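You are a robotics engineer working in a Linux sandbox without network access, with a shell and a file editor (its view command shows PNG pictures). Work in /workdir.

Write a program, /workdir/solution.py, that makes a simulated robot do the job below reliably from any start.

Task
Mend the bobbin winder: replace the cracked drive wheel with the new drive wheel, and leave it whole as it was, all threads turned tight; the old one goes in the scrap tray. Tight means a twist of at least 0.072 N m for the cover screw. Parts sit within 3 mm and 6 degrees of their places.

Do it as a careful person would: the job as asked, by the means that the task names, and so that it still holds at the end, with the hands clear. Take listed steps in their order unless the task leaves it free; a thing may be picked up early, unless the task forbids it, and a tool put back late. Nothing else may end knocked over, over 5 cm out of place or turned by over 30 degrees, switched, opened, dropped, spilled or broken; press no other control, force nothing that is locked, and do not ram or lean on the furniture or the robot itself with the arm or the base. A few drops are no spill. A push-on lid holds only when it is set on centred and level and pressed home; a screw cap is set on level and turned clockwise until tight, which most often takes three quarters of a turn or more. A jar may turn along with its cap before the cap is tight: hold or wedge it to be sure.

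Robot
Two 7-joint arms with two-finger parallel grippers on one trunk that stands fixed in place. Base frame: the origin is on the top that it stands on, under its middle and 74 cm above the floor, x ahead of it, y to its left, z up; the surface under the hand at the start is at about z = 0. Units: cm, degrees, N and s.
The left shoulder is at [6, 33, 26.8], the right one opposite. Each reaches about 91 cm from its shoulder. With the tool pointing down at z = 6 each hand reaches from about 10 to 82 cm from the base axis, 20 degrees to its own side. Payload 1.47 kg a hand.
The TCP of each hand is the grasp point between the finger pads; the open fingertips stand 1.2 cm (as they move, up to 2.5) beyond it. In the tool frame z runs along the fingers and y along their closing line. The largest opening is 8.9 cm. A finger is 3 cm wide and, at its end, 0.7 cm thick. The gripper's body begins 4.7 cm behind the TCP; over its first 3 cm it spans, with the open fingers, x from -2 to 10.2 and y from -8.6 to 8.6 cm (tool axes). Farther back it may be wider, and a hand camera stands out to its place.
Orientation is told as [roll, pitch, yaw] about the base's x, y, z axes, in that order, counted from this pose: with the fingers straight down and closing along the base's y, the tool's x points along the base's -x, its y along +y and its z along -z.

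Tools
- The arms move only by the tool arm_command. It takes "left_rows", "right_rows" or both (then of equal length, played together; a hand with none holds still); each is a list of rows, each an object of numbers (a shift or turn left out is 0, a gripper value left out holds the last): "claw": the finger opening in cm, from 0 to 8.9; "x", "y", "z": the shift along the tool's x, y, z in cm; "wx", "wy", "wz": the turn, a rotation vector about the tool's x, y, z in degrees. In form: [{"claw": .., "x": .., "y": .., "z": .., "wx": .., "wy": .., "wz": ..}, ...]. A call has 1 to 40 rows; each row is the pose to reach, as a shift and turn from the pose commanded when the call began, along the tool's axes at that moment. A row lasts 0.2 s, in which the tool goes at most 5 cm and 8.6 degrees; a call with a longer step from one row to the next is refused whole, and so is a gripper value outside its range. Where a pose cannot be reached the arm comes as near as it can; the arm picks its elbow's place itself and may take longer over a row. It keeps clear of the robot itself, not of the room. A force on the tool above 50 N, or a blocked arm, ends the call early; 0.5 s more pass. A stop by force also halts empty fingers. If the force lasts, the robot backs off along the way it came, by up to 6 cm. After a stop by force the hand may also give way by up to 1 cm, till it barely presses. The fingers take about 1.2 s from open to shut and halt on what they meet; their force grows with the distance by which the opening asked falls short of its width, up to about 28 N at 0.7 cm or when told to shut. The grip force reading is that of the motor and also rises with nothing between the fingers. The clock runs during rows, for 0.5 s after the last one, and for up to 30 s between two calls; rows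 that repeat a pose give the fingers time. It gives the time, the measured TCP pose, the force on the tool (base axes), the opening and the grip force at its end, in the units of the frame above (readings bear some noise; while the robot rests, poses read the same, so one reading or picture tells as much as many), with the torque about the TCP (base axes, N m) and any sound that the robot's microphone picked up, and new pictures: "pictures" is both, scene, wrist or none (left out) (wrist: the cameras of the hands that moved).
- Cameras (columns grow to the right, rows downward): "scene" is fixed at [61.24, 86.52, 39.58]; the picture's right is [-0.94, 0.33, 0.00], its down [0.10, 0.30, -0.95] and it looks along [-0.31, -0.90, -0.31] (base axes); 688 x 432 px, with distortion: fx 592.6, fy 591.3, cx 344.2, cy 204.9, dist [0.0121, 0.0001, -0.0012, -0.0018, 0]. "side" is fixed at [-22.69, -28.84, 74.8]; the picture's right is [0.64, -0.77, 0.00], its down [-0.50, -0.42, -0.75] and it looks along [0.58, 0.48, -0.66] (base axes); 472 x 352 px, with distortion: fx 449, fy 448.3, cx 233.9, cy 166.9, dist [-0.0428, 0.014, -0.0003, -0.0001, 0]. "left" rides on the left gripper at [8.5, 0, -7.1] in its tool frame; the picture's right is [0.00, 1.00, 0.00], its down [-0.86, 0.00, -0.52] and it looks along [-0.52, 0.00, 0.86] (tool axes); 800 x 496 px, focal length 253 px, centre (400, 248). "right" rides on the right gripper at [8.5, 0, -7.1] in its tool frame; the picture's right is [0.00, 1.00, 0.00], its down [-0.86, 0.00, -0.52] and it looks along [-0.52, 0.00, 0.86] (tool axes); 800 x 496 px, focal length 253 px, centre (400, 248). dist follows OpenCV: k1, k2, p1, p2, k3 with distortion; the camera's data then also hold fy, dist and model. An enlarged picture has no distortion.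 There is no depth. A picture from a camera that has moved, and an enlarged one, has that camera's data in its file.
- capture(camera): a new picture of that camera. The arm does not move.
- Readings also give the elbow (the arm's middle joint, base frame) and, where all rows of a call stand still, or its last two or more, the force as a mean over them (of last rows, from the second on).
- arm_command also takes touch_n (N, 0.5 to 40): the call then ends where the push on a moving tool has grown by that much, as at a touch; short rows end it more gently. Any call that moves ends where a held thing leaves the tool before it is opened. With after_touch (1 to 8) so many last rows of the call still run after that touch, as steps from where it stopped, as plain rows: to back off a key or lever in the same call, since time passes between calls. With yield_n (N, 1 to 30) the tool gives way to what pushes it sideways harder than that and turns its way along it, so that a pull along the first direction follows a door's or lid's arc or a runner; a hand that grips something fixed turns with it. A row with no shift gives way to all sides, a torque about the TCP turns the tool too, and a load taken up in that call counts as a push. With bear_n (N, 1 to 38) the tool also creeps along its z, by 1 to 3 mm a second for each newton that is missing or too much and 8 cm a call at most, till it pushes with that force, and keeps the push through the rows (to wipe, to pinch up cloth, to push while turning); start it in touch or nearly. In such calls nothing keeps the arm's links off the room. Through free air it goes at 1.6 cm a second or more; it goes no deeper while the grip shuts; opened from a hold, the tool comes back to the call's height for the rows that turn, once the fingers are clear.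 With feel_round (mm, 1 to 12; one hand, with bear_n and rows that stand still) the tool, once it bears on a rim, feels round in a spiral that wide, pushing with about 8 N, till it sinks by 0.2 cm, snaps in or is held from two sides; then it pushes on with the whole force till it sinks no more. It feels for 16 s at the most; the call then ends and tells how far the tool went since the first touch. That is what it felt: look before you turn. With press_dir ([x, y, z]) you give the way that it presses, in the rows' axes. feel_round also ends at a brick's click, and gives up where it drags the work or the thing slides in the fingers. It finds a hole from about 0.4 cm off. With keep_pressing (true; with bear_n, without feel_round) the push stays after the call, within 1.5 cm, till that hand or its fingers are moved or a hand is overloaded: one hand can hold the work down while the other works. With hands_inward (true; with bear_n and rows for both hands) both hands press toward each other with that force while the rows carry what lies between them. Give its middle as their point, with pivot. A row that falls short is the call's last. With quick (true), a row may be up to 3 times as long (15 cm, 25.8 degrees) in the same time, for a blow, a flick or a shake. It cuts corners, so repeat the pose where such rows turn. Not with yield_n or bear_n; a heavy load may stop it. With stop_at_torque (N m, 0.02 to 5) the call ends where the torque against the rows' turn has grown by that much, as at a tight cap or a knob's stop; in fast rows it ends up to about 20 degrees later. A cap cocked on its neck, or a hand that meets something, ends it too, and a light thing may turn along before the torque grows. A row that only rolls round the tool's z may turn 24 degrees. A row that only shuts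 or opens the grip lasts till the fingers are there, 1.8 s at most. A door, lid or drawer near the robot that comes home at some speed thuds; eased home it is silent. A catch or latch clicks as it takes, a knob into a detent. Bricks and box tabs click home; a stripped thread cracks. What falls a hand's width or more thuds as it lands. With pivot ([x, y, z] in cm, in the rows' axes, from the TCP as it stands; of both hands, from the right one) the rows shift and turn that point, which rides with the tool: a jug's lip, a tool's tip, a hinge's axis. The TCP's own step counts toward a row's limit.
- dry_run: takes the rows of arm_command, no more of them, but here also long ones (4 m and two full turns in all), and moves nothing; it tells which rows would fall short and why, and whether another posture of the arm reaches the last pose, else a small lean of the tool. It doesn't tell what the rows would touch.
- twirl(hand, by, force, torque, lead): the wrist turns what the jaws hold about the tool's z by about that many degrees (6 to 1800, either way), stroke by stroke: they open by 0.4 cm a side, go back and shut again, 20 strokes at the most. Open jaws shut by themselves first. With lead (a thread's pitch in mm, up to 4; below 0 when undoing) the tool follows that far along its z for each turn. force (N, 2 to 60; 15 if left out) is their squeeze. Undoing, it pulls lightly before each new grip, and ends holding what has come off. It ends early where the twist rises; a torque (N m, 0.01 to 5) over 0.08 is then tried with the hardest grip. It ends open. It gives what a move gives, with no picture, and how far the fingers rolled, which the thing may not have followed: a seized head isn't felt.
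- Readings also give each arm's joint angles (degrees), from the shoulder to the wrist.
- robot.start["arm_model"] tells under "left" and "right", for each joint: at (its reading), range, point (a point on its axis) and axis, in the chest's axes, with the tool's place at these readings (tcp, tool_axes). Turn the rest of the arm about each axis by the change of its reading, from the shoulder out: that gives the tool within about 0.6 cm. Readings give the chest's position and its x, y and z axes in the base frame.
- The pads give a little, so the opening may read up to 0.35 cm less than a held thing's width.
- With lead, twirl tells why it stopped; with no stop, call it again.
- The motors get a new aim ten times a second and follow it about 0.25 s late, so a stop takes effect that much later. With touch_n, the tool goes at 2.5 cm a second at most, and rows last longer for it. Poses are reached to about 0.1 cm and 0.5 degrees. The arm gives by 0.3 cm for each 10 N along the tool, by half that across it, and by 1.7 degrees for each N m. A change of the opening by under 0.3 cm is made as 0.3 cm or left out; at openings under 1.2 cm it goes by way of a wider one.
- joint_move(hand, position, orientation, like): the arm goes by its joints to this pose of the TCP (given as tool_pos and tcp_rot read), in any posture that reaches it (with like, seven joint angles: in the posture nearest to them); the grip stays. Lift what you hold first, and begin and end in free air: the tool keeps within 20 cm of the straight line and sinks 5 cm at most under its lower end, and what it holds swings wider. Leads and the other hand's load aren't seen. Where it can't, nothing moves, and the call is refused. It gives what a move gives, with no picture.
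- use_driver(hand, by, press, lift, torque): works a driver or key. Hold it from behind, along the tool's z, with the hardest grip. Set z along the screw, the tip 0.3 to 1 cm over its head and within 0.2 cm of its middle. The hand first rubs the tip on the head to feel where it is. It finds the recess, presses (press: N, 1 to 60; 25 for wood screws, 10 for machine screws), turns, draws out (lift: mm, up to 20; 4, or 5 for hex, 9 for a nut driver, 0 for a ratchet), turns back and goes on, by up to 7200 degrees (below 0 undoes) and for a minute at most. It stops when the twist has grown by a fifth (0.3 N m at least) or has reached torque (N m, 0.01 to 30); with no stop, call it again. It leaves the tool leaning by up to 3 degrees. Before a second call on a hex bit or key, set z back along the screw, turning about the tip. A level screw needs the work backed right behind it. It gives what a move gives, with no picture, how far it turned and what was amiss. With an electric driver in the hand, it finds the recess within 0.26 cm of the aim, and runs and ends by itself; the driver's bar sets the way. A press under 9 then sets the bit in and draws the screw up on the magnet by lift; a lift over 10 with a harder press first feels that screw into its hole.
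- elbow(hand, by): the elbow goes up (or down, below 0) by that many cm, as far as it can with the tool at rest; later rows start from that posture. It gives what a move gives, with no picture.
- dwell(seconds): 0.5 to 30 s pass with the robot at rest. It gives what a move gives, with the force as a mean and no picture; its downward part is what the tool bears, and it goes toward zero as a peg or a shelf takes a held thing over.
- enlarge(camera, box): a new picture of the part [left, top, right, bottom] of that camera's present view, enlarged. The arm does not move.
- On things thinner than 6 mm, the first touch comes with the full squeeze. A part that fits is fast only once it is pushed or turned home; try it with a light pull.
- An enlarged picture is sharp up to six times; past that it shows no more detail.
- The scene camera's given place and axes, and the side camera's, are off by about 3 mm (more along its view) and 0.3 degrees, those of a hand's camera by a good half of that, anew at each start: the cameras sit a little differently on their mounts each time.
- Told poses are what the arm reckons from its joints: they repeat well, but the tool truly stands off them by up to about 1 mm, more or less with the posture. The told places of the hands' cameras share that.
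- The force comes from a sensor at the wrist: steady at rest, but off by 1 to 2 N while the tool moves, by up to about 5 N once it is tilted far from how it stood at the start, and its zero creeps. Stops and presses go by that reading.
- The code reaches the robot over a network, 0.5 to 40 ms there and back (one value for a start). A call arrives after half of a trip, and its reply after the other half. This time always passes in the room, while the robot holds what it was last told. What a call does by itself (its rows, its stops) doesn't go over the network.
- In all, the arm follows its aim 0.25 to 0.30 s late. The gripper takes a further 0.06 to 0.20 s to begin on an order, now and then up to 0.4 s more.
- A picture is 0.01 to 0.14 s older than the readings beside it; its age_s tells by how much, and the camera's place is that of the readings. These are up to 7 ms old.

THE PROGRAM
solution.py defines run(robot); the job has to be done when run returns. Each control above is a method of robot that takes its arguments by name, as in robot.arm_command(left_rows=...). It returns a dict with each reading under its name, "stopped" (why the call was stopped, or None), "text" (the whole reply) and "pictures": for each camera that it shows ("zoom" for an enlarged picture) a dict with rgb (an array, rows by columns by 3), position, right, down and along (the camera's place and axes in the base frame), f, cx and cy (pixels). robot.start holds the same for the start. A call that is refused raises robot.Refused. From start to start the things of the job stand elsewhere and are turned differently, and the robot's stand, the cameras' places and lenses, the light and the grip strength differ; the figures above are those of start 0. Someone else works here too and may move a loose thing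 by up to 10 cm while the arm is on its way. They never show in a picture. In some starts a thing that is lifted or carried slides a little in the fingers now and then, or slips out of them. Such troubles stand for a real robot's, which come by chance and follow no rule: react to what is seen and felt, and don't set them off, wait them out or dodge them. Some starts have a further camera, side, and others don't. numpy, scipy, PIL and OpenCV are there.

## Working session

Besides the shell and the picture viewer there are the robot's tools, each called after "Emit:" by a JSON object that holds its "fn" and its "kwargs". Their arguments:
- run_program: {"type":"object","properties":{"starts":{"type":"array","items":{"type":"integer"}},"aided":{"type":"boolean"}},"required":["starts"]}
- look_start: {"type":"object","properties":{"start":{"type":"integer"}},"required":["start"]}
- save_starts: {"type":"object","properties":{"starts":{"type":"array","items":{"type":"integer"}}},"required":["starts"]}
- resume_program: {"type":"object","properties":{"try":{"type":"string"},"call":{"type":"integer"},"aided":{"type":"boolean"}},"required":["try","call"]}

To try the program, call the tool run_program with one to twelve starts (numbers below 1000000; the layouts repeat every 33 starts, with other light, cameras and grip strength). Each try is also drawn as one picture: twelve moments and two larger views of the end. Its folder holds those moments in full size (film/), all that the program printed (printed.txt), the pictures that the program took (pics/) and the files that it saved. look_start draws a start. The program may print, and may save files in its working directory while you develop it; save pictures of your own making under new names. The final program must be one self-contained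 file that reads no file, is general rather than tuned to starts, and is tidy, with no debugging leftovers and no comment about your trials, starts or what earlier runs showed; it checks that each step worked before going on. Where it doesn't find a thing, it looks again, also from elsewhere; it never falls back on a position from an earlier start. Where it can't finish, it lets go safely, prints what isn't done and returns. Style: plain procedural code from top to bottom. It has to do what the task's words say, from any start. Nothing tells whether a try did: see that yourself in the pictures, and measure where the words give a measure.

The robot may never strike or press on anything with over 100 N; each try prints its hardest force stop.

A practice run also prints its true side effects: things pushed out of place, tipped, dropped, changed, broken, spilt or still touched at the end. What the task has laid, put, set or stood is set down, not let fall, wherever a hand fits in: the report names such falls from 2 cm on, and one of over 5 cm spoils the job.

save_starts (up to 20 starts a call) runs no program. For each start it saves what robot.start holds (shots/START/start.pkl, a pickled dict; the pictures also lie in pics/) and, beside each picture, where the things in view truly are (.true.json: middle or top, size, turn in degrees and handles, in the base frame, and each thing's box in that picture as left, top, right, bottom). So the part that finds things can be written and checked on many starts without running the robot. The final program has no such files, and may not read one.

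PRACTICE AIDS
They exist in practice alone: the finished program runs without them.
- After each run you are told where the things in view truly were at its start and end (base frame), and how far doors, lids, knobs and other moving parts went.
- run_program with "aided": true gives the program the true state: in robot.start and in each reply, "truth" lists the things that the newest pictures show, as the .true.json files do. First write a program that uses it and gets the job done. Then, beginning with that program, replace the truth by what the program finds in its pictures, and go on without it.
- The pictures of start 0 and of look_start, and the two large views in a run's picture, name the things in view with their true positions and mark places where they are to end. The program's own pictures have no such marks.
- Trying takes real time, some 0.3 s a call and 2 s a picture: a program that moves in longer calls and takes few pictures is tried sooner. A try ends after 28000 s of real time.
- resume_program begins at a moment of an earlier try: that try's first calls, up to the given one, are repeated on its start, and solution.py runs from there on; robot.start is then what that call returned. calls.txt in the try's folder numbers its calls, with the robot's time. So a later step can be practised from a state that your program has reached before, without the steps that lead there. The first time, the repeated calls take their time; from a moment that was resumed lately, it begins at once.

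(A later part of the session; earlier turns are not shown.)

Emit:
{"fn": "run_program", "kwargs": {"starts": [87,54,38,62], "aided": true}}

```text
start 87: the program ran to its end; ended at 64 s after 61 calls; force stops 0; side effects: none; picture: runs/057_start87/film.png
truly, at the start (base frame, cm): bobbin winder middle [25.3, -22.8, 5.5], turned -128.0 degrees; new drive wheel middle [13.9, -39.6, 1.1], turned 129.0 degrees; wheel cover middle [27.1, -20.4, 6.9], turned -128.0 degrees; bobbin middle [27.1, -20.4, 10.0], turned -128.0 degrees; cover screw middle [29.8, -16.9, 8.0], turned -128.0 degrees; cover screw middle [24.4, -23.9, 8.0], turned -128.0 degrees; bobbin collar middle [27.1, -20.4, 9.0], turned -128.0 degrees; scrap top [20.7, 0.0, 0.4], turned -59.0 degrees; leaflet middle [50.2, -20.3, 13.3], turned -99.0 degrees; cross screwdriver middle [24.1, -46.7, 7.8], turned -91.0 degrees; scrap tray middle [20.7, 0.0, 1.1], turned -59.0 degrees
truly, at the end (base frame, cm): bobbin winder middle [25.3, -22.8, 5.5], turned -128.0 degrees; new drive wheel middle [34.1, -7.4, 1.1], turned -130.0 degrees; wheel cover middle [27.1, -20.4, 6.9], turned -128.0 degrees; bobbin middle [27.1, -20.4, 10.0], turned -128.0 degrees; cover screw middle [29.8, -16.9, 8.0], turned -128.0 degrees; cover screw middle [24.4, -23.9, 8.0], turned -128.0 degrees; bobbin collar middle [27.1, -20.4, 9.0], turned -128.0 degrees; scrap top [20.7, 0.0, 0.4], turned -59.0 degrees; leaflet middle [50.2, -20.3, 13.3], turned -99.0 degrees; scrap tray middle [20.7, 0.0, 1.1], turned -59.0 degrees; cross screwdriver middle [24.1, -46.7, 7.8], turned -91.0 degrees
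The bobbin winder is mended.
t 63.6 cpu 14

start 54: the program ran to its end; ended at 74 s after 64 calls; force stops 0; side effects: none; picture: runs/057_start54/film.png
truly, at the start (base frame, cm): bobbin winder middle [25.3, -22.8, 5.5], turned -128.0 degrees; new drive wheel middle [13.9, -39.6, 1.1], turned 129.0 degrees; wheel cover middle [27.1, -20.4, 6.9], turned -128.0 degrees; bobbin middle [27.1, -20.4, 10.0], turned -128.0 degrees; cover screw middle [29.8, -16.9, 8.0], turned -128.0 degrees; cover screw middle [24.4, -23.9, 8.0], turned -128.0 degrees; bobbin collar middle [27.1, -20.4, 9.0], turned -128.0 degrees; scrap top [20.7, 0.0, 0.4], turned -59.0 degrees; cross screwdriver middle [24.1, -46.7, 7.8], turned -91.0 degrees; leaflet middle [50.2, -20.3, 13.3], turned -99.0 degrees; scrap tray middle [20.7, 0.0, 1.1], turned -59.0 degrees
truly, at the end (base frame, cm): bobbin winder middle [25.3, -22.8, 5.5], turned -128.0 degrees; new drive wheel middle [34.2, -7.3, 1.1], turned -111.0 degrees; wheel cover middle [27.1, -20.4, 6.9], turned -128.0 degrees; bobbin middle [27.1, -20.4, 10.0], turned -128.0 degrees; cover screw middle [29.8, -16.9, 8.0], turned -128.0 degrees; cover screw middle [24.4, -23.9, 8.0], turned -128.0 degrees; bobbin collar middle [27.1, -20.4, 9.0], turned -128.0 degrees; scrap top [20.7, 0.0, 0.4], turned -59.0 degrees; leaflet middle [50.2, -20.3, 13.3], turned -99.0 degrees; scrap tray middle [20.7, 0.0, 1.1], turned -59.0 degrees; cross screwdriver middle [24.1, -46.7, 7.8], turned -91.0 degrees
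The bobbin winder is mended.
t 73.8 cpu 24

start 38: the program ran to its end; ended at 91 s after 64 calls; force stops 0; side effects: none; picture: runs/057_start38/film.png
truly, at the start (base frame, cm): bobbin winder middle [29.6, -14.6, 5.5], turned -23.0 degrees; new drive wheel middle [12.5, -40.7, 1.1], turned 105.0 degrees; wheel cover middle [26.9, -13.5, 6.9], turned -23.0 degrees; bobbin middle [26.9, -13.5, 10.0], turned -23.0 degrees; cover screw middle [22.8, -11.7, 8.0], turned -23.0 degrees; cover screw middle [30.9, -15.2, 8.0], turned -23.0 degrees; bobbin collar middle [26.9, -13.5, 9.0], turned -23.0 degrees; scrap top [18.8, 5.2, 0.4], turned -63.0 degrees; cross screwdriver middle [44.9, -35.2, 7.8], turned -52.0 degrees; leaflet middle [51.2, -0.8, 13.3], turned -58.0 degrees; scrap tray middle [18.8, 5.2, 1.1], turned -63.0 degrees
truly, at the end (base frame, cm): bobbin winder middle [29.6, -14.6, 5.5], turned -23.0 degrees; new drive wheel middle [31.9, -1.5, 1.1], turned -102.0 degrees; wheel cover middle [26.9, -13.5, 6.9], turned -23.0 degrees; bobbin middle [26.9, -13.5, 10.0], turned -23.0 degrees; cover screw middle [22.8, -11.7, 8.0], turned -23.0 degrees; cover screw middle [30.9, -15.2, 8.0], turned -23.0 degrees; bobbin collar middle [26.9, -13.5, 9.0], turned -23.0 degrees; scrap top [18.8, 5.2, 0.4], turned -63.0 degrees; leaflet middle [51.2, -0.8, 13.3], turned -58.0 degrees; scrap tray middle [18.8, 5.2, 1.1], turned -63.0 degrees; cross screwdriver middle [44.9, -35.2, 7.8], turned -52.0 degrees
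The bobbin winder is mended.
t 91.3 cpu 43

start 62: the program ran to its end; ended at 96 s after 93 calls; force stops 0; side effects: none; picture: runs/057_start62/film.png
truly, at the start (base frame, cm): bobbin winder middle [22.9, -14.9, 5.5], turned -17.0 degrees; new drive wheel middle [16.7, -31.3, 1.1], turned -167.0 degrees; wheel cover middle [20.1, -14.0, 6.9], turned -17.0 degrees; bobbin middle [20.1, -14.0, 10.0], turned -17.0 degrees; cover screw middle [15.9, -12.7, 8.0], turned -17.0 degrees; cover screw middle [24.3, -15.3, 8.0], turned -17.0 degrees; bobbin collar middle [20.1, -14.0, 9.0], turned -17.0 degrees; scrap top [12.3, 9.3, 0.4], turned -66.0 degrees; cross screwdriver middle [49.9, -27.4, 7.8], turned -46.0 degrees; leaflet middle [50.7, -2.8, 13.3], turned -60.0 degrees; scrap tray middle [12.3, 9.3, 1.1], turned -66.0 degrees
truly, at the end (base frame, cm): bobbin winder middle [22.9, -14.9, 5.5], turned -17.0 degrees; new drive wheel middle [27.0, 0.1, 1.1], turned 174.0 degrees; wheel cover middle [20.1, -14.0, 6.9], turned -17.0 degrees; bobbin middle [20.1, -14.0, 10.0], turned -17.0 degrees; cover screw middle [15.9, -12.7, 8.0], turned -17.0 degrees; cover screw middle [24.3, -15.3, 8.0], turned -17.0 degrees; bobbin collar middle [20.1, -14.0, 9.0], turned -17.0 degrees; scrap top [12.3, 9.3, 0.4], turned -66.0 degrees; scrap tray middle [12.3, 9.3, 1.1], turned -66.0 degrees; leaflet middle [50.7, -2.8, 13.3], turned -60.0 degrees; cross screwdriver middle [49.9, -27.4, 7.8], turned -46.0 degrees
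Trying again: the fingers did not close on the new wheel.
  t 51.1 step 2
The bobbin winder is mended.
t 96.4 cpu 36
```

```bash
cd /workdir; ls; wc -l src/*; cat build.sh; cat src/p1.py
```

```text
__pycache__
build.sh
cal1.py
cal2.py
cal3.py
cal4.py
cal5.py
cal6.py
cal7.py
cal8.py
camchk.py
cc.py
col.py
dev.py
e1.py
e2.py
ed.py
ex0.py
exp.py
exp1.py
exp2.py
exp3.py
exp4.py
exp5.py
exp6.py
exp6h.py
exp7.py
exp8.py
exp8b.py
exp8h.py
exp9.py
fnd.py
fs.sh
lay.py
lg.sh
lib0.py
mont.py
mot.py
off.py
off2.py
offs.py
pics
pk.py
rec.py
rs.sh
runs
sc.py
shots
solution.py
src
src_028
src_034
src_044
src_048
st.sh
start0
survey.py
survey.txt
survey2.py
sv.py
t1.py
t2.py
t3.py
tcal.py
tmp.py
tsurvey.py
v
vis.py
x1.py
x2.py
x3.py
x4.py
x5.py
  335 src/p1.py
  270 src/p2.py
  280 src/p3.py
  882 src/p4.py
 1767 total
#!/bin/bash
# ./build.sh [dev [extra python]]
cd /workdir; cat src/p1.py src/p2.py src/p3.py src/p4.py > solution.py
if [ -n "$1" ]; then cat dev.py >> solution.py; echo "$2" >> solution.py; fi
python3 -m py_compile solution.py && wc -l solution.py
"""Mend the bobbin winder: take it apart, swap the drive wheel, and put it together again.

The right hand does the work and looks with its own camera before every grasp and every fit.
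The left hand holds the winder down while the collar is pulled. Units: cm, degrees, N, N m.
A pose is a pair of a position and a rotation matrix in the base frame.
"""
import itertools

import cv2
import numpy as np
from scipy.spatial.transform import Rotation

UP = np.array([0.0, 0.0, 1.0])
ZERO = np.zeros(3)
LEVEL = np.eye(3)
DOWN = np.diag([-1.0, 1.0, -1.0])
BASE = {'left': np.array([6.0, 33.0, 0.0]), 'right': np.array([6.0, -33.0, 0.0])}
LENS_PLACE = np.array([8.5, 0.0, -7.1])
LENS_AXES = np.array([[0.0, -0.856, -0.517], [1.0, 0.0, 0.0], [0.0, -0.517, 0.856]])

SPINDLE_TIP = 11.04
SCREWS = {'first screw': 4.4, 'second screw': -4.4}
THREAD, PITCH = 6 * 360, 0.07
SEAT = {'old wheel': 5.82, 'new wheel': 5.82, 'cover': 5.5, 'collar': 8.54, 'bobbin': 9.39, 'driver': 0.5}
HEAD_TIGHT, HEAD_FREE = 8.8, 9.25    # heights of a screw's top
RECESS, SCREW_LENGTH = 0.32, 1.6
PRESS = 0.33                        # how far the screwdriver's tip is aimed under the floor of a recess
POST_TOP, COVER_TOP = 8.12, 8.4
HUNG = {name: ('cover', np.array([x, 0, 3.3]), LEVEL) for name, x in SCREWS.items()}
STAND_TOP = 3.98
TRAY_FLOOR = 0.4
TIGHT = 0.15                        # the twist to reach: twice what counts as tight
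GOOD_MATCH, FAIR_MATCH = 0.65, 0.45   # shares of a thing's edges that a picture has to show
FIXED = (0, 0, 0, 0, 0, 0)
TRIES = 6
SLIPPED = 'left the tool'           # how the robot tells that the fingers have lost a thing
LOOKOUTS = [(0, 32), (50, 32), (-35, 32), (25, 48), (75, 36, -40), (10, 24)]
NUDGES = [ZERO, (0.5, 0, 0), (-0.5, 0, 0), (0, 0.5, 0), (0, -0.5, 0)]

now = {}                # the newest readings, and the robot itself
aim = {}                # the pose last commanded to each hand
where = {}              # for each thing, what it rests on or is held by, and its pose on that
lost = set()            # the things that have fallen, and lie no one knows how
views = []              # the first wide pictures of the table
unwound = dict.fromkeys(SCREWS, 0)      # how far each screw is turned out
twisted = {}            # for each thing, how far the hand's yaw on it was from the thing's own heading
mount = np.zeros(6)     # how the right camera sits off its told place: shift, then turn


class Mishap(Exception):
    """A step did not work out."""


class Cramped(Mishap):
    """A hand cannot get where it is needed."""


# ---------------------------------------------------------------- geometry

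def unit(v):
    return v / np.linalg.norm(v, axis=-1, keepdims=True)


def turn(vector):
    return Rotation.from_rotvec(vector, degrees=True).as_matrix()


def rotvec(matrix):
    return Rotation.from_matrix(matrix).as_rotvec(degrees=True)


def spin(angle):
    return turn([0, 0, angle])


def wrap(angle):
    return (angle + 180) % 360 - 180


def heading(v):
    return np.degrees(np.arctan2(v[1], v[0]))


def span(a, b):
    """Distance between two points, seen from above."""
    return float(np.hypot(a[0] - b[0], a[1] - b[1]))


def at_height(p, z):
    return np.array([p[0], p[1], z], float)


def attitude(yaw, lean=0.0):
    """Tool axes with the fingers down, leaned about their closing line."""
    return spin(yaw) @ turn([0, lean, 0]) @ DOWN


def yaw_of(axes):
    return heading(axes[:, 1]) - 90


def tilt_of(axes):
    return np.degrees(np.arccos(np.clip(axes[2, 2], -1, 1)))


def fingertip(width):
    """How far the fingertips stand beyond the TCP at this opening."""
    return np.sqrt(5.5 ** 2 - (width / 2 - 0.9) ** 2) - 3.0


def compose(a, b):
    return a[0] + a[1] @ b[0], a[1] @ b[1]


def inverse(a):
    return -a[0] @ a[1], a[1].T


def raised(pose, by):
    return pose[0] + by * UP, pose[1]


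def drawn_back(pose, by):
    """A tool's pose, drawn back along the fingers; raised instead where they lie rather level."""
    return (pose[0] - by * pose[1][:, 2], pose[1]) if tilt_of(pose[1]) > 135 else raised(pose, by)


def tool_pose(hand='right'):
    axes = Rotation.from_euler('xyz', now[hand + '_tcp_rot'], degrees=True).as_matrix() @ DOWN
    return np.array(now[hand + '_tool_pos'], float), axes


def pose_of(name, changes=()):
    """A thing's pose in the base frame, with trial changes to it and to what it rests on."""
    if name in ('table', 'hand'):
        return tool_pose() if name == 'hand' else (ZERO, LEVEL)
    support, at, axes = where[name]
    if name in changes:
        at, axes = at + changes[name][:3], turn(changes[name][3:]) @ axes
    return compose(pose_of(support, changes), (at, axes))


def attach(name, support, pose=None):
    """Note that a thing now rests on this support, at this pose in the base frame."""
    where[name] = (support, *compose(inverse(pose_of(support)), pose or pose_of(name)))


def lose(name):
    attach(name, 'table')
    lost.add(name)


def is_lying(name):
    return tilt_of(pose_of(name)[1]) > 25


def family(name):
    """A thing and all that rests on it."""
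    return [name] + [member for other in where if where[other][0] == name for member in family(other)]


def in_hand():
    return next((name for name in where if where[name][0] == 'hand'), None)


def slant():
    """How far the held thing is from upright in the fingers; below 0 where its top is toward the camera."""
    axes = DOWN @ where[in_hand()][2]
    return tilt_of(axes) * (1 if axes[0, 2] > 0.1 or abs(axes[1, 2]) > 0.25 else -1)


# ---------------------------------------------------------------- shapes of the things

def lathe(at, axes, profile, rings=(), sides=()):
    """A round solid; rings (r, z, points) and sides (r, z0, z1, points) are its visible edges."""
    return dict(at=at, axes=axes, profile=np.array(profile, float), rings=rings, sides=sides)


def block(at, axes, low, high, edges=False, wall=np.inf):
    """A box; with a wall's thickness it is hollow and open below."""
    return dict(at=at, axes=axes, low=np.array(low, float), high=np.array(high, float), edges=edges, wall=wall)


def bobbin(at, axes):
    profile = [(1.283, 0), (1.283, 0.14), (1.177, 0.141), (1.177, 1.069), (1.283, 1.07), (1.283, 1.16)]
    rings = [(1.283, 0.14, 40), (1.283, 1.07, 40), (1.283, 1.161, 50), (0.314, 1.161, 20)]
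    return [lathe(at, axes, profile, rings)]


def collar(at, axes):
    profile = [(1.511, 0.02), (1.511, 0.826), (1.465, 0.889)]
    rings = [(1.511, 0.02, 50), (1.511, 0.826, 50), (1.465, 0.89, 30), (0.305, 0.89, 24)]
    return [lathe(at, axes, profile, rings, [(1.511, 0.2, 0.7, 3)])]


def wheel(at, axes):
    profile = [(2, 0), (2.2, 0.2), (2.2, 0.7), (2, 0.9), (0.9, 0.911), (0.9, 2), (0.8, 2.1)]
    rings = [(2.2, 0.2, 50), (2.2, 0.7, 30), (1.712, 0.912, 60), (0.8, 2.101, 20), (0.433, 2.101, 24),
             (1.712, -0.001, 60), (0.433, -0.001, 24)]
    return [lathe(at, axes, profile, rings, [(0.9, 1.1, 1.9, 4)])]


def cover(at, axes):
    return [block(at, axes, [-5.41, -2.9, 0], [5.41, 2.9, 2.9], True, 0.3),
            block(at, axes @ DOWN, [-5.11, -2.6, -2.6], [5.11, 2.6, 0], True, 0),
            lathe(at, axes, [(0.48, 2.8), (0.48, 2.9)], [(0.48, 2.901, 16)])]


def screw(at, axes):
    """A screw, with its origin in the middle of the head's top."""
    profile = [(0.2, -SCREW_LENGTH), (0.2, -0.381), (0.44, -0.38), (0.44, -0.09), (0.345, 0)]
    rings = [(0.44, -0.09, 26), (0.345, 0.001, 22), (0.28, 0.001, 22), (0.2, -SCREW_LENGTH, 12)]
    return [lathe(at, axes, profile, rings, [(0.44, -0.35, -0.12, 4), (0.2, -1.5, -0.5, 10)])]


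def driver(at, axes):
    """The screwdriver, with its origin at the tip."""
    profile = [(0.06, 0), (0.24, 0.35), (0.24, 1.1), (0.3, 1.413), (0.3, 6.969), (0.59, 6.97),
               (1.257, 7.471), (1.257, 14.1), (1.1, 14.45)]
    rings = [(0.3, 1.413, 30), (1.257, 7.471, 50), (1.103, 14.451, 50)]
    return [lathe(at, axes, profile, rings, [(0.3, 1.6, 6, 20), (1.292, 7.9, 13.7, 14)])]


def stand(at, axes):
    """The screwdriver's stand, with its origin on the table under the screwdriver's hole."""
    holes = [lathe(at + x * axes[:, 0], axes, [(r, 3.9), (r, STAND_TOP)], [(r, STAND_TOP + 0.001, 24)])
             for x, r in ((0, 0.376), (-3.5, 0.312), (-6, 0.312))]
    return [block(at, axes, [-7.49, -2.48, 0], [2.5, 2.48, STAND_TOP], True), *holes]


def winder(at, axes):
    """The bare winder's works, with the origin on the table under the spindle."""
    spindle = lathe(at, axes, [(0.415, 5.5), (0.415, 8.51), (0.283, 8.56), (0.283, 10.94), (0.183, SPINDLE_TIP)],
                    [(0.283, 10.94, 24), (0.183, SPINDLE_TIP + 0.001, 16), (0.415, 8.51, 16)], [(0.283, 8.8, 10.7, 10)])
    posts = [lathe(at + x * axes[:, 0], axes, [(0.55, 5.5), (0.55, 8.02), (0.45, POST_TOP)],
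                   [(0.245, POST_TOP + 0.001, 20), (0.55, 8.02, 20)], [(0.55, 6, 7.8, 4)]) for x in SCREWS.values()]
    pinion = lathe(at + 2.755 * axes[:, 0], axes, [(0.495, 5.5), (0.495, 6.8), (0.355, 6.96)], [(0.355, 6.961, 14)])
    return [spindle, *posts, pinion]


def body(at, axes):
    """The winder's body: a box whose rounded top edges show as outlines against the table."""
    rims = [lathe(at + axes @ start, axes @ turn(swing), [(0.5, 0), (0.5, length)], sides=[(0.5, 1, length - 1, n)])
            for start, swing, length, n in (([-6.5, 5.5, 5], [0, 90, 0], 19, 24), ([-6.5, -5.5, 5], [0, 90, 0], 19, 24),
                                            ([-6.5, 5.5, 5], [90, 0, 0], 11, 12), ([12.5, 5.5, 5], [90, 0, 0], 11, 12))]
    return [*rims, block(at, axes, [-7, -6, 0], [13, 6, 5]), block(at, axes, [-6.5, -5.5, 0], [12.5, 5.5, 5.49])]


def fingers(at, axes):
    half, tip = now['right_width'] / 2, fingertip(now['right_width']) + 0.05
    return [block(at, axes, [-1.55, half - 0.05, -5], [1.55, half + 1.3, tip]),
            block(at, axes, [-1.55, -half - 1.3, -5], [1.55, 0.05 - half, tip])]


SHAPE = {'bobbin': bobbin, 'collar': collar, 'old wheel': wheel, 'new wheel': wheel, 'cover': cover,
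         'first screw': screw, 'second screw': screw, 'driver': driver, 'stand': stand,
         'winder': winder, 'body': body}


def bounds(name, axes):
    """The low and high corners of the box round a thing that is turned this way about its origin."""
    solid = SHAPE[name](ZERO, LEVEL)[0]
    if 'profile' in solid:
        points = [(r * np.cos(a), r * np.sin(a), z) for r, z in solid['profile'] for a in np.arange(24) * np.pi / 12]
    else:
        points = list(itertools.product(*zip(solid['low'], solid['high'])))
    return (points @ axes.T).min(0), (points @ axes.T).max(0)


def size_of(name, axes=LEVEL):
    return np.ptp(bounds(name, axes), axis=0)


def middle_of(name, axes):
    """The way from the origin of a thing that is turned this way to its middle, or to that of its handle."""
    return np.mean(bounds(name, axes), axis=0) + 3.5 * (name == 'driver') * axes[:, 2]


def resting(name, at, axes):
    """The pose of a thing that is turned this way and lies with its middle over a place."""
    return at - at_height(middle_of(name, axes), bounds(name, axes)[0][2]), axes


# How each thing looks from above: patches of (colour, height, middle, half size, from, to), where
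# from and to bound the distance from the rectangle of that half size.
ROUND = (0, 0)
SIGNS = {
    'winder': [('cream', 5.5, (3, 0), (10, 6), -1.6, -0.3), ('table', 5.5, (3, 0), (10, 6), 0.4, 2),
               ('red', 5.6, (10.2, 3), ROUND, -1, 1.4)],
    'tray': [('red', 1.6, ROUND, (5.5, 4.5), -2.5, 0), ('not red', 1.6, ROUND, (5.5, 4.5), 0.4, 1.5),
             ('table', 1.6, ROUND, (5.5, 4.5), 0.4, 2.5)],
    'stand': [('yellow', 15, ROUND, ROUND, -1, 1.1), ('yellow', 8.3, ROUND, ROUND, -1, 1.1),
              ('wood', STAND_TOP, (-2.5, 0), (5, 2.5), -3, 0),
              ('table', STAND_TOP, (-2.5, 0), (5, 2.5), 0.4, 2)],
    'leaflet': [('table', 0, (0, -1.5), (21, 1.4), -2, 0), ('not table', 0, (0, 1.5), (21, 1.4), -2, 0),
                ('not table', 0, (0, 9.6), (21, 9.6), -10, 0), ('table', 0, (0, 9.6), (21, 9.6), 0, 3)],
    'new wheel': [('dark', 0.7, ROUND, ROUND, 1.7, 2.2), ('not table', 0.9, ROUND, ROUND, -1, 2),
                  ('not dark', 1.3, ROUND, ROUND, -1, 1.4), ('table', 0.6, ROUND, ROUND, 2.6, 3.4)],
    'lying screw': [('not floor', 0.43, (-0.58, 0), (0.19, 0.44), -1, 0), ('not floor', 0.28, (0.2, 0), (0.6, 0.2), -1, 0),
                    ('floor', 0.3, (0.5, 0), (0.4, 0.3), 0.05, 0.25), ('floor', 0.3, ROUND, (0.8, 0.44), 0.2, 0.5)],
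}
HEADINGS = {'winder': range(0, 360, 4), 'tray': range(0, 180, 6), 'stand': range(0, 360, 8),
            'leaflet': range(-180, 0, 3), 'new wheel': [0], 'lying screw': range(0, 360, 4)}

# What a thing may fall on, as colour and height, and the turns in which it may then lie.
FLOORS = {'table': ('table', 0.0), 'tray': ('red', TRAY_FLOOR), 'winder': ('cream', 5.5), 'cover': ('grey', 2.9)}
RESTS = {name: [(0, -tilt, 0) for tilt in tilts] + [(90, 0, 0), (-90, 0, 0)] * (name == 'cover')
         for names, tilts in ((['bobbin', 'collar'], (0, 90)), (['old wheel', 'new wheel'], (0, 90, 135, 180)),
                              (['cover'], (0, 90, 180, 270)), (['driver'], [90]), (SCREWS, [78])) for name in names}

# The room that each thing takes: boxes of (middle, half size, height).
BULK = {
    'winder': [((3, 0), (10, 6), 5.5), (ROUND, (0.3, 0.3), SPINDLE_TIP), (ROUND, (5, 0.6), 8.2)],
    'body': [((10.2, 3), (0.4, 0.4), 11), ((10.2, 3), (1.6, 1.6), 5.8), ((10.2, -3), (1, 1), 9.5)],
    'cover': [(ROUND, (5.4, 2.9), 2.9)],
    'first screw': [(ROUND, (0.45, 0.45), 0)],
    'second screw': [(ROUND, (0.45, 0.45), 0)],
    'collar': [(ROUND, (1.4, 1.4), 0.9)],
    'bobbin': [(ROUND, (1.2, 1.2), 1.2)],
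    'old wheel': [(ROUND, (2, 2), 2.1)],
    'new wheel': [(ROUND, (2, 2), 2.1)],
    'driver': [(ROUND, (1.3, 1.3), 14.6)],
    'stand': [((-2.5, 0), (5, 2.5), STAND_TOP), ((-2.5, 0), (7.5, 1.5), 0.7)],
    'tray': [(ROUND, (5.5, 4.5), TRAY_FLOOR), *[((x, 0), (0.2, 4.5), 2.2) for x in (-5.3, 5.3)],
             *[((0, y), (5.5, 0.2), 2.2) for y in (-4.3, 4.3)]],
    'leaflet': [((0, 9.65), (21, 9.65), 26.5)],
    'wall': [((0, 50), (200, 50), 200)],
}

# How each thing is held: its width, the fingertips' height over its foot, and the opening beforehand.
GRIP = {'bobbin': (2.56, 0.22, 4.6), 'collar': (3.0, 0.16, 4.8), 'cover': (5.8, 1.0, 8.0),
        'old wheel': (1.8, 1.1, 3.4), 'new wheel': (1.8, 1.1, 3.4), 'driver': (2.6, 9.8, 5.0),
        'first screw': (0.88, -0.3, 2.0), 'second screw': (0.88, -0.3, 2.0)}
```

```bash
cd /workdir; cat src/p2.py
```

```text
# ---------------------------------------------------------------- finding things by colour

def camera(picture, change=0):
    """The camera of a picture; the right one is corrected by what is known of its mount."""
    offset = (mount + change) * (picture['hand'] == 'right')
    u, _, vt = np.linalg.svd(np.column_stack([picture['right'], picture['down'], picture['along']]))
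    axes = u @ vt
    return dict(eye=picture['position'] + axes @ offset[:3], axes=axes @ turn(offset[3:]), f=picture['f'],
                middle=np.array([picture['cx'], picture['cy']]) - 0.5, size=picture['rgb'].shape[1::-1])


def project(cam, points):
    d = (points - cam['eye']) @ cam['axes']
    return cam['middle'] + cam['f'] * d[..., :2] / np.maximum(d[..., 2:], 1e-3)


def sample(image, pixels, border=cv2.BORDER_REPLICATE):
    flat = np.clip(pixels, -9, 9999).astype(np.float32).reshape(len(pixels), -1, 2)
    values = cv2.remap(image, flat, None, cv2.INTER_LINEAR, borderMode=border)
    return values.reshape(pixels.shape[:-1] + image.shape[2:])


def colours(picture):
    """How much each pixel is of each named colour, judged against the green of the table."""
    if 'colours' not in picture:
        r, g, b = np.log(cv2.GaussianBlur(picture['rgb'].astype(np.float32), (0, 0), 0.8) + 3).transpose(2, 0, 1)
        u, v = r - g, b - g
        counts, us, vs = np.histogram2d(u[g > 3.5], v[g > 3.5], 40, [[-0.44, -0.04]] * 2)
        counts = cv2.GaussianBlur(counts, (0, 0), 1.5)
        peaks = (counts == cv2.dilate(counts, np.ones((7, 7)))) * counts
        i, j = np.unravel_index((peaks * us[:-1, None] ** 4 * vs[:-1] ** 2).argmax(), counts.shape)
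        u, v = u - np.float32(us[i] + 0.005), v - np.float32(vs[j] + 0.005)
        off = np.hypot(u, v)
        tint = np.hypot(*(x - np.median(x[100:-100, 250:-250]) for x in (u + v, 0.7 * (u - v))))
        light = g - (np.median(g[off < 0.04]) if (off < 0.04).any() else np.median(g))

        def above(x, limit, soft):
            return np.clip((x - limit) / soft + 0.5, 0, 1)
        picture['colours'] = {
            'table': above(-off, -0.085, 0.06),
            'floor': above(-tint, -0.08, 0.05) * above(g - cv2.blur(g, (151, 151)), -0.45, 0.2),
            'dark': above(-light, 0.45, 0.4) * above(-u, -0.4, 0.1),
            'cream': above(-np.hypot(u - 0.2, v - 0.04), -0.1, 0.06) * above(light, -0.1, 0.3),
            'grey': above(-np.hypot(u - 0.12, v - 0.17), -0.11, 0.06),
            'red': above(u, 0.5, 0.2) * above(v, -0.16, 0.1),
            'wood': above(u, 0.34, 0.1) * above(-v, 0.05, 0.08) * above(v, -0.65, 0.2),
            'yellow': above(-v, 0.35, 0.2) * above(-u, -0.5, 0.1)}
    return picture['colours']


def grid(middle, reach, step):
    """Places on the table within a square around the middle."""
    line = np.arange(-round(reach / step), round(reach / step) + 1) * step
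    x, y = np.meshgrid(middle[0] + line, middle[1] + line, indexing='ij')
    return np.dstack([x, y, 0 * x])


def plan(pictures, kind, places):
    """How much each place shows a colour in any of the pictures, or with 'not', in none."""
    found = np.max([sample(colours(picture)[kind.split()[-1]], project(camera(picture), places), cv2.BORDER_CONSTANT)
                    for picture in pictures], axis=0)
    return 1 - found if kind.startswith('not') else found


def box_distance(local, middle, half):
    d = np.abs(local[..., :2] - middle) - half
    return np.linalg.norm(np.maximum(d, 0), axis=-1) + np.minimum(d.max(-1), 0)


def search(pictures, name, middle, reach, floor=0.0):
    """The best match of a thing's colour patches near the middle, as (score, pose)."""
    size = max(np.hypot(*np.abs(mid) + half) + far for _, _, mid, half, _, far in SIGNS[name])
    step = float(np.clip(size / 26, reach / 250, 1.0))
    places, stamp = grid(middle, reach + size, step) + floor * UP, grid(ROUND, size, step)
    maps = [plan(pictures, kind, places + z * UP) for kind, z, *_ in SIGNS[name]]
    near = np.hypot(places[..., 0] - middle[0], places[..., 1] - middle[1]) < reach
    best = -1.0, None
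    for yaw in HEADINGS[name]:
        score = near.astype(np.float32)
        for found, (_, _, mid, half, inner, outer) in zip(maps, SIGNS[name]):
            d = box_distance(stamp @ spin(yaw), mid, half)
            patch = np.clip(np.minimum(d - inner, outer - d) / step + 0.5, 0, 1).astype(np.float32)
            score *= cv2.filter2D(found, -1, patch / patch.sum())
        k = np.unravel_index(score.argmax(), score.shape)
        if score[k] > best[0]:
            best = float(score[k]), (places[k], spin(yaw))
    return best


def strays(picture, name):
    """The places where a picture shows something unknown of about this thing's size, the likeliest first."""
    def meet(pixels, z):
        rays = np.c_[(pixels - cam['middle']) / cam['f'], np.ones(len(pixels))] @ cam['axes'].T
        return cam['eye'] + rays * (z - cam['eye'][2]) / np.minimum(rays[:, 2:], -0.1)

    def is_over_support(points):
        at, axes = pose_of(support)
        return support == 'table' or box_distance((points - at) @ axes, *BULK[support][0][:2]) < -0.3
    cam, own, found = camera(picture), family(name), []
    for support, (kind, height) in FLOORS.items():
        floor = pose_of(support)[0][2] + height
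        mask = np.uint8(colours(picture)['yellow'] > 0.5 if name == 'driver' else colours(picture)[kind] < 0.5)[::2, ::2]
        for z in np.arange(floor + 0.5, 16) if name != 'driver' else ():
            points = meet(2 * np.c_[columns, rows], z)
            mask[rows, columns] = (room(points, own) > 0.3) & (z > floor + 1 or is_over_support(points))
        _, _, stats, middles = cv2.connectedComponentsWithStats(mask.copy())
        for count, at in zip(stats[1:, cv2.CC_STAT_AREA], meet(2 * middles[1:], floor + size_of(name).min() / 2)):
            area = count * (2 * (at - cam['eye']) @ cam['axes'][:, 2] / cam['f']) ** 2
            misfit = abs(np.log(area / np.sort(size_of(name))[1:].prod() / 0.7))
            if misfit < 1.4 and support not in (name, *lost) and is_over_support(at) and room(at, own) > 0:
                found.append((misfit + span(at, pose_of(name)[0]) / 15 + (room(at, own) < 0.8), at_height(at, floor)))
    return [at for _, at in sorted(found, key=lambda stray: stray[0]) if visible(picture['fingers'], at[None], cam)[0]]


# ---------------------------------------------------------------- measuring things by their edges

def outline(solid, eye):
    """Points on a solid's edges, with the edges' directions."""
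    points, along = [np.zeros((0, 3))], [np.zeros((0, 3))]
    for r, z, n in solid.get('rings', ()):
        a = np.linspace(0, 2 * np.pi, n, endpoint=False)
        points.append(np.c_[r * np.cos(a), r * np.sin(a), np.full(n, z)])
        along.append(np.c_[-np.sin(a), np.cos(a), np.zeros(n)])
    ex, ey, _ = (eye - solid['at']) @ solid['axes']
    for r, z0, z1, n in solid.get('sides', ()):
        for side in (-1, 1):
            a = np.arctan2(ey, ex) + side * np.arccos(r / max(r, np.hypot(ex, ey)))
            points.append(np.c_[np.full(n, r * np.cos(a)), np.full(n, r * np.sin(a)), np.linspace(z0, z1, n)])
            along.append(np.tile(UP, (n, 1)))
    if solid.get('edges'):
        (x0, y0, z0), (x1, y1, z1) = solid['low'], solid['high']
        corners = [(x0, y0), (x1, y0), (x1, y1), (x0, y1)]
        for i, corner in enumerate(corners):
            for a, b, n in (((*corners[i - 1], z1), (*corner, z1), 30 if i % 2 else 24),
                            ((*corners[i - 1], z0), (*corner, z0), 14), ((*corner, z0), (*corner, z1), 5)):
                points.append(np.linspace(a, b, n + 2)[1:-1])
                along.append(np.tile(unit(np.subtract(b, a)), (n, 1)))
    return solid['at'] + np.vstack(points) @ solid['axes'].T, np.vstack(along) @ solid['axes'].T


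def solids_of(names, changes=()):
    return [solid for name in names if name in SHAPE for solid in SHAPE[name](*pose_of(name, changes))]


def outlines(names, eye, changes=()):
    """The edge points of these things, with their directions and the name of the thing for each."""
    parts = [(*outline(solid, eye), name) for name in names for solid in solids_of([name], changes)]
    points, along, owners = zip(*parts)
    return np.vstack(points), np.vstack(along), np.repeat(owners, [len(part) for part in points])


def inside(solid, points):
    q = (points - solid['at']) @ solid['axes']
    if 'profile' in solid:
        r, z = solid['profile'].T
        return np.hypot(q[..., 0], q[..., 1]) < np.interp(q[..., 2], z, r, 0, 0) - 0.004
    low, high, wall = solid['low'], solid['high'], solid['wall']
    within = np.all((q > low + 0.004) & (q < high - 0.004), axis=-1)
    within[within] = np.any((q[within] < low + (wall, wall, 0)) | (q[within] > high - wall), axis=-1)
    return within


def visible(solids, points, cam):
    depths = np.r_[np.arange(0.03, 1, 0.04), np.arange(1, 4, 0.08), np.arange(4, 18, 0.25)]
    rays = points[:, None] + unit(cam['eye'] - points)[:, None] * depths[:, None]
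    pixels = project(cam, points)
    clear = np.all((pixels > 4) & (pixels < np.array(cam['size']) - 5), axis=1)
    for solid in solids:
        clear[clear] = ~inside(solid, rays[clear]).any(1)
    return clear


def tone(picture):
    """The smoothed picture, with its dark parts brought up. Also notes how grainy it is."""
    if 'tone' not in picture:
        smooth = cv2.GaussianBlur(np.sqrt(picture['rgb'].astype(np.float32) / 255 + 0.01), (0, 0), 0.9)
        picture['tone'] = smooth
        picture['grain'] = float(np.median(np.linalg.norm(smooth[2::5, ::5] - smooth[:-2:5, ::5], axis=-1)) / 2)
    return picture['tone']


def nearest_edges(picture, pixels, tangents, reach):
    """For each pixel, how far across its edge the picture has one, and how clear that one is."""
    normals = tangents @ [[0, 1], [-1, 0]]
    d = np.arange(-reach - 1, reach + 1.01, 0.5)
    line = pixels[:, None, None] + d[:, None, None] * normals[:, None, None]
    values = sample(tone(picture), line + np.array([[-2], [0], [2]]) * tangents[:, None, None]).mean(2)
    d, slope = d[3:-3], np.linalg.norm(values[:, 4:] - values[:, :-4], axis=-1) / 2
    before, here, after = slope[:, :-2], slope[:, 1:-1], slope[:, 2:]
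    peak = (here >= before) & (here > after)
    k = np.arange(len(pixels)), np.argmax(peak * np.sqrt(here) * np.exp(-0.8 * (d / reach) ** 2), axis=1)
    shift = 0.25 * (after[k] - before[k]) / (np.abs(2 * here[k] - before[k] - after[k]) + 1e-9)
    clearness = peak[k] * np.clip((here[k] - picture['grain']) / 0.016, 0, 1) ** 2
    return d[k[1]] + np.clip(shift, -0.25, 0.25), clearness, normals


def motions(name, points, owners, cam, changes):
    """How the edge points move, as the camera sees them, with each of a thing's six freedoms."""
    if name == 'mount':
        origin, frame, share = cam['eye'], cam['axes'], -1
    else:
        origin, frame = pose_of(name, changes)[0], pose_of(where[name][0], changes)[1]
        share = np.isin(owners, family(name))[:, None]
    return ([share * axis + 0 * points for axis in frame.T]
            + [share * np.cross(np.radians(axis), points - origin) for axis in frame.T])


def fit(pictures, slacks, start=ZERO, reaches=(0.35, 0.2, 0.12, 0.07, 0.04)):
    """Adjust the poses of things until their edges lie on those of the pictures.

    slacks tells for each thing how far it may be off in shift and turn; start is a first shift for
    the first of them. Returns the changes, and for each thing the share of its edges that was found.
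    """
    names = [name for name in slacks if name != 'mount']
    prior = (np.concatenate(list(slacks.values())) + 1e-4) ** -2
    x = np.r_[start, np.zeros(len(prior) - 3)]
    changes = dict(zip(slacks, x.reshape(-1, 6)))
    for reach in reaches:
        solids, rows = solids_of(where, changes), []
        for picture in pictures:
            cam = camera(picture, changes.get('mount', 0))
            points, along, owners = outlines(names, cam['eye'], changes)
            clear = visible(solids + picture['fingers'], points, cam)
            if clear.sum() < 10:
                return changes, dict.fromkeys(names + ['all', 'count'], 0.0)
            points, along, owners = points[clear], along[clear], owners[clear]
            pixels = project(cam, points)
            tangents = unit(project(cam, points + 0.01 * along) - pixels + 1e-9)
            window = max(3, round(reach * cam['f'] / np.linalg.norm(points.mean(0) - cam['eye'])))
            gap, weight, normals = nearest_edges(picture, pixels, tangents, window)
            moves = np.array([move for name in slacks for move in motions(name, points, owners, cam, changes)])
            slopes = ((project(cam, points + 1e-3 * moves) - pixels) * normals).sum(-1).T / 1e-3
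            rows.append((slopes, gap, weight, owners))
        slopes, gaps, weights, owners = map(np.concatenate, zip(*rows))
        step = 0 * x
        for scale in np.geomspace(window, max(0.8, window / 5), 6):
            w = weights / (1 + ((gaps - slopes @ step) / scale) ** 2) ** 2 / (4 * scale ** 2)
            step = np.linalg.solve(slopes.T @ (slopes * w[:, None]) + np.diag(prior), slopes.T @ (w * gaps) - prior * x)
        x += step
    found = (weights > 0.03) & (np.abs(gaps - slopes @ step) < 1.5)
    shares = {name: found[owners == name].sum() / max(12, np.sum(owners == name)) for name in names}
    return changes, dict(shares, all=found.sum() / max(40, len(found)), count=found.sum())


def best_shift(picture, name, shifts, changes=(), blur=0.0):
    """The shift that lays a thing's edges best on the picture's, and by what factor it stands out."""
    cam = camera(picture)
    points, along, _ = outlines([name], cam['eye'], changes)
    clear = visible(solids_of([name, where[name][0]], changes), points, cam)
    if clear.sum() < 10:
        return ZERO, 0.0
    points, along = points[clear], along[clear]
    across = unit(project(cam, points + 0.01 * along) - project(cam, points)) @ [[0, 1], [-1, 0]]
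    across *= max(1.0, blur * cam['f'] / np.linalg.norm(points[0] - cam['eye']))
    pixels = project(cam, points + shifts[:, None])
    slopes = np.linalg.norm(sample(tone(picture), pixels + across) - sample(tone(picture), pixels - across), axis=-1)
    scores = np.sqrt(slopes).mean(1)
    return shifts[scores.argmax()], scores.max() / np.median(scores)


def adopt(changes):
    for name, change in changes.items():
        if name == 'mount':
            mount[:] += change
        else:
            support, at, axes = where[name]
            where[name] = support, at + change[:3], turn(change[3:]) @ axes
```

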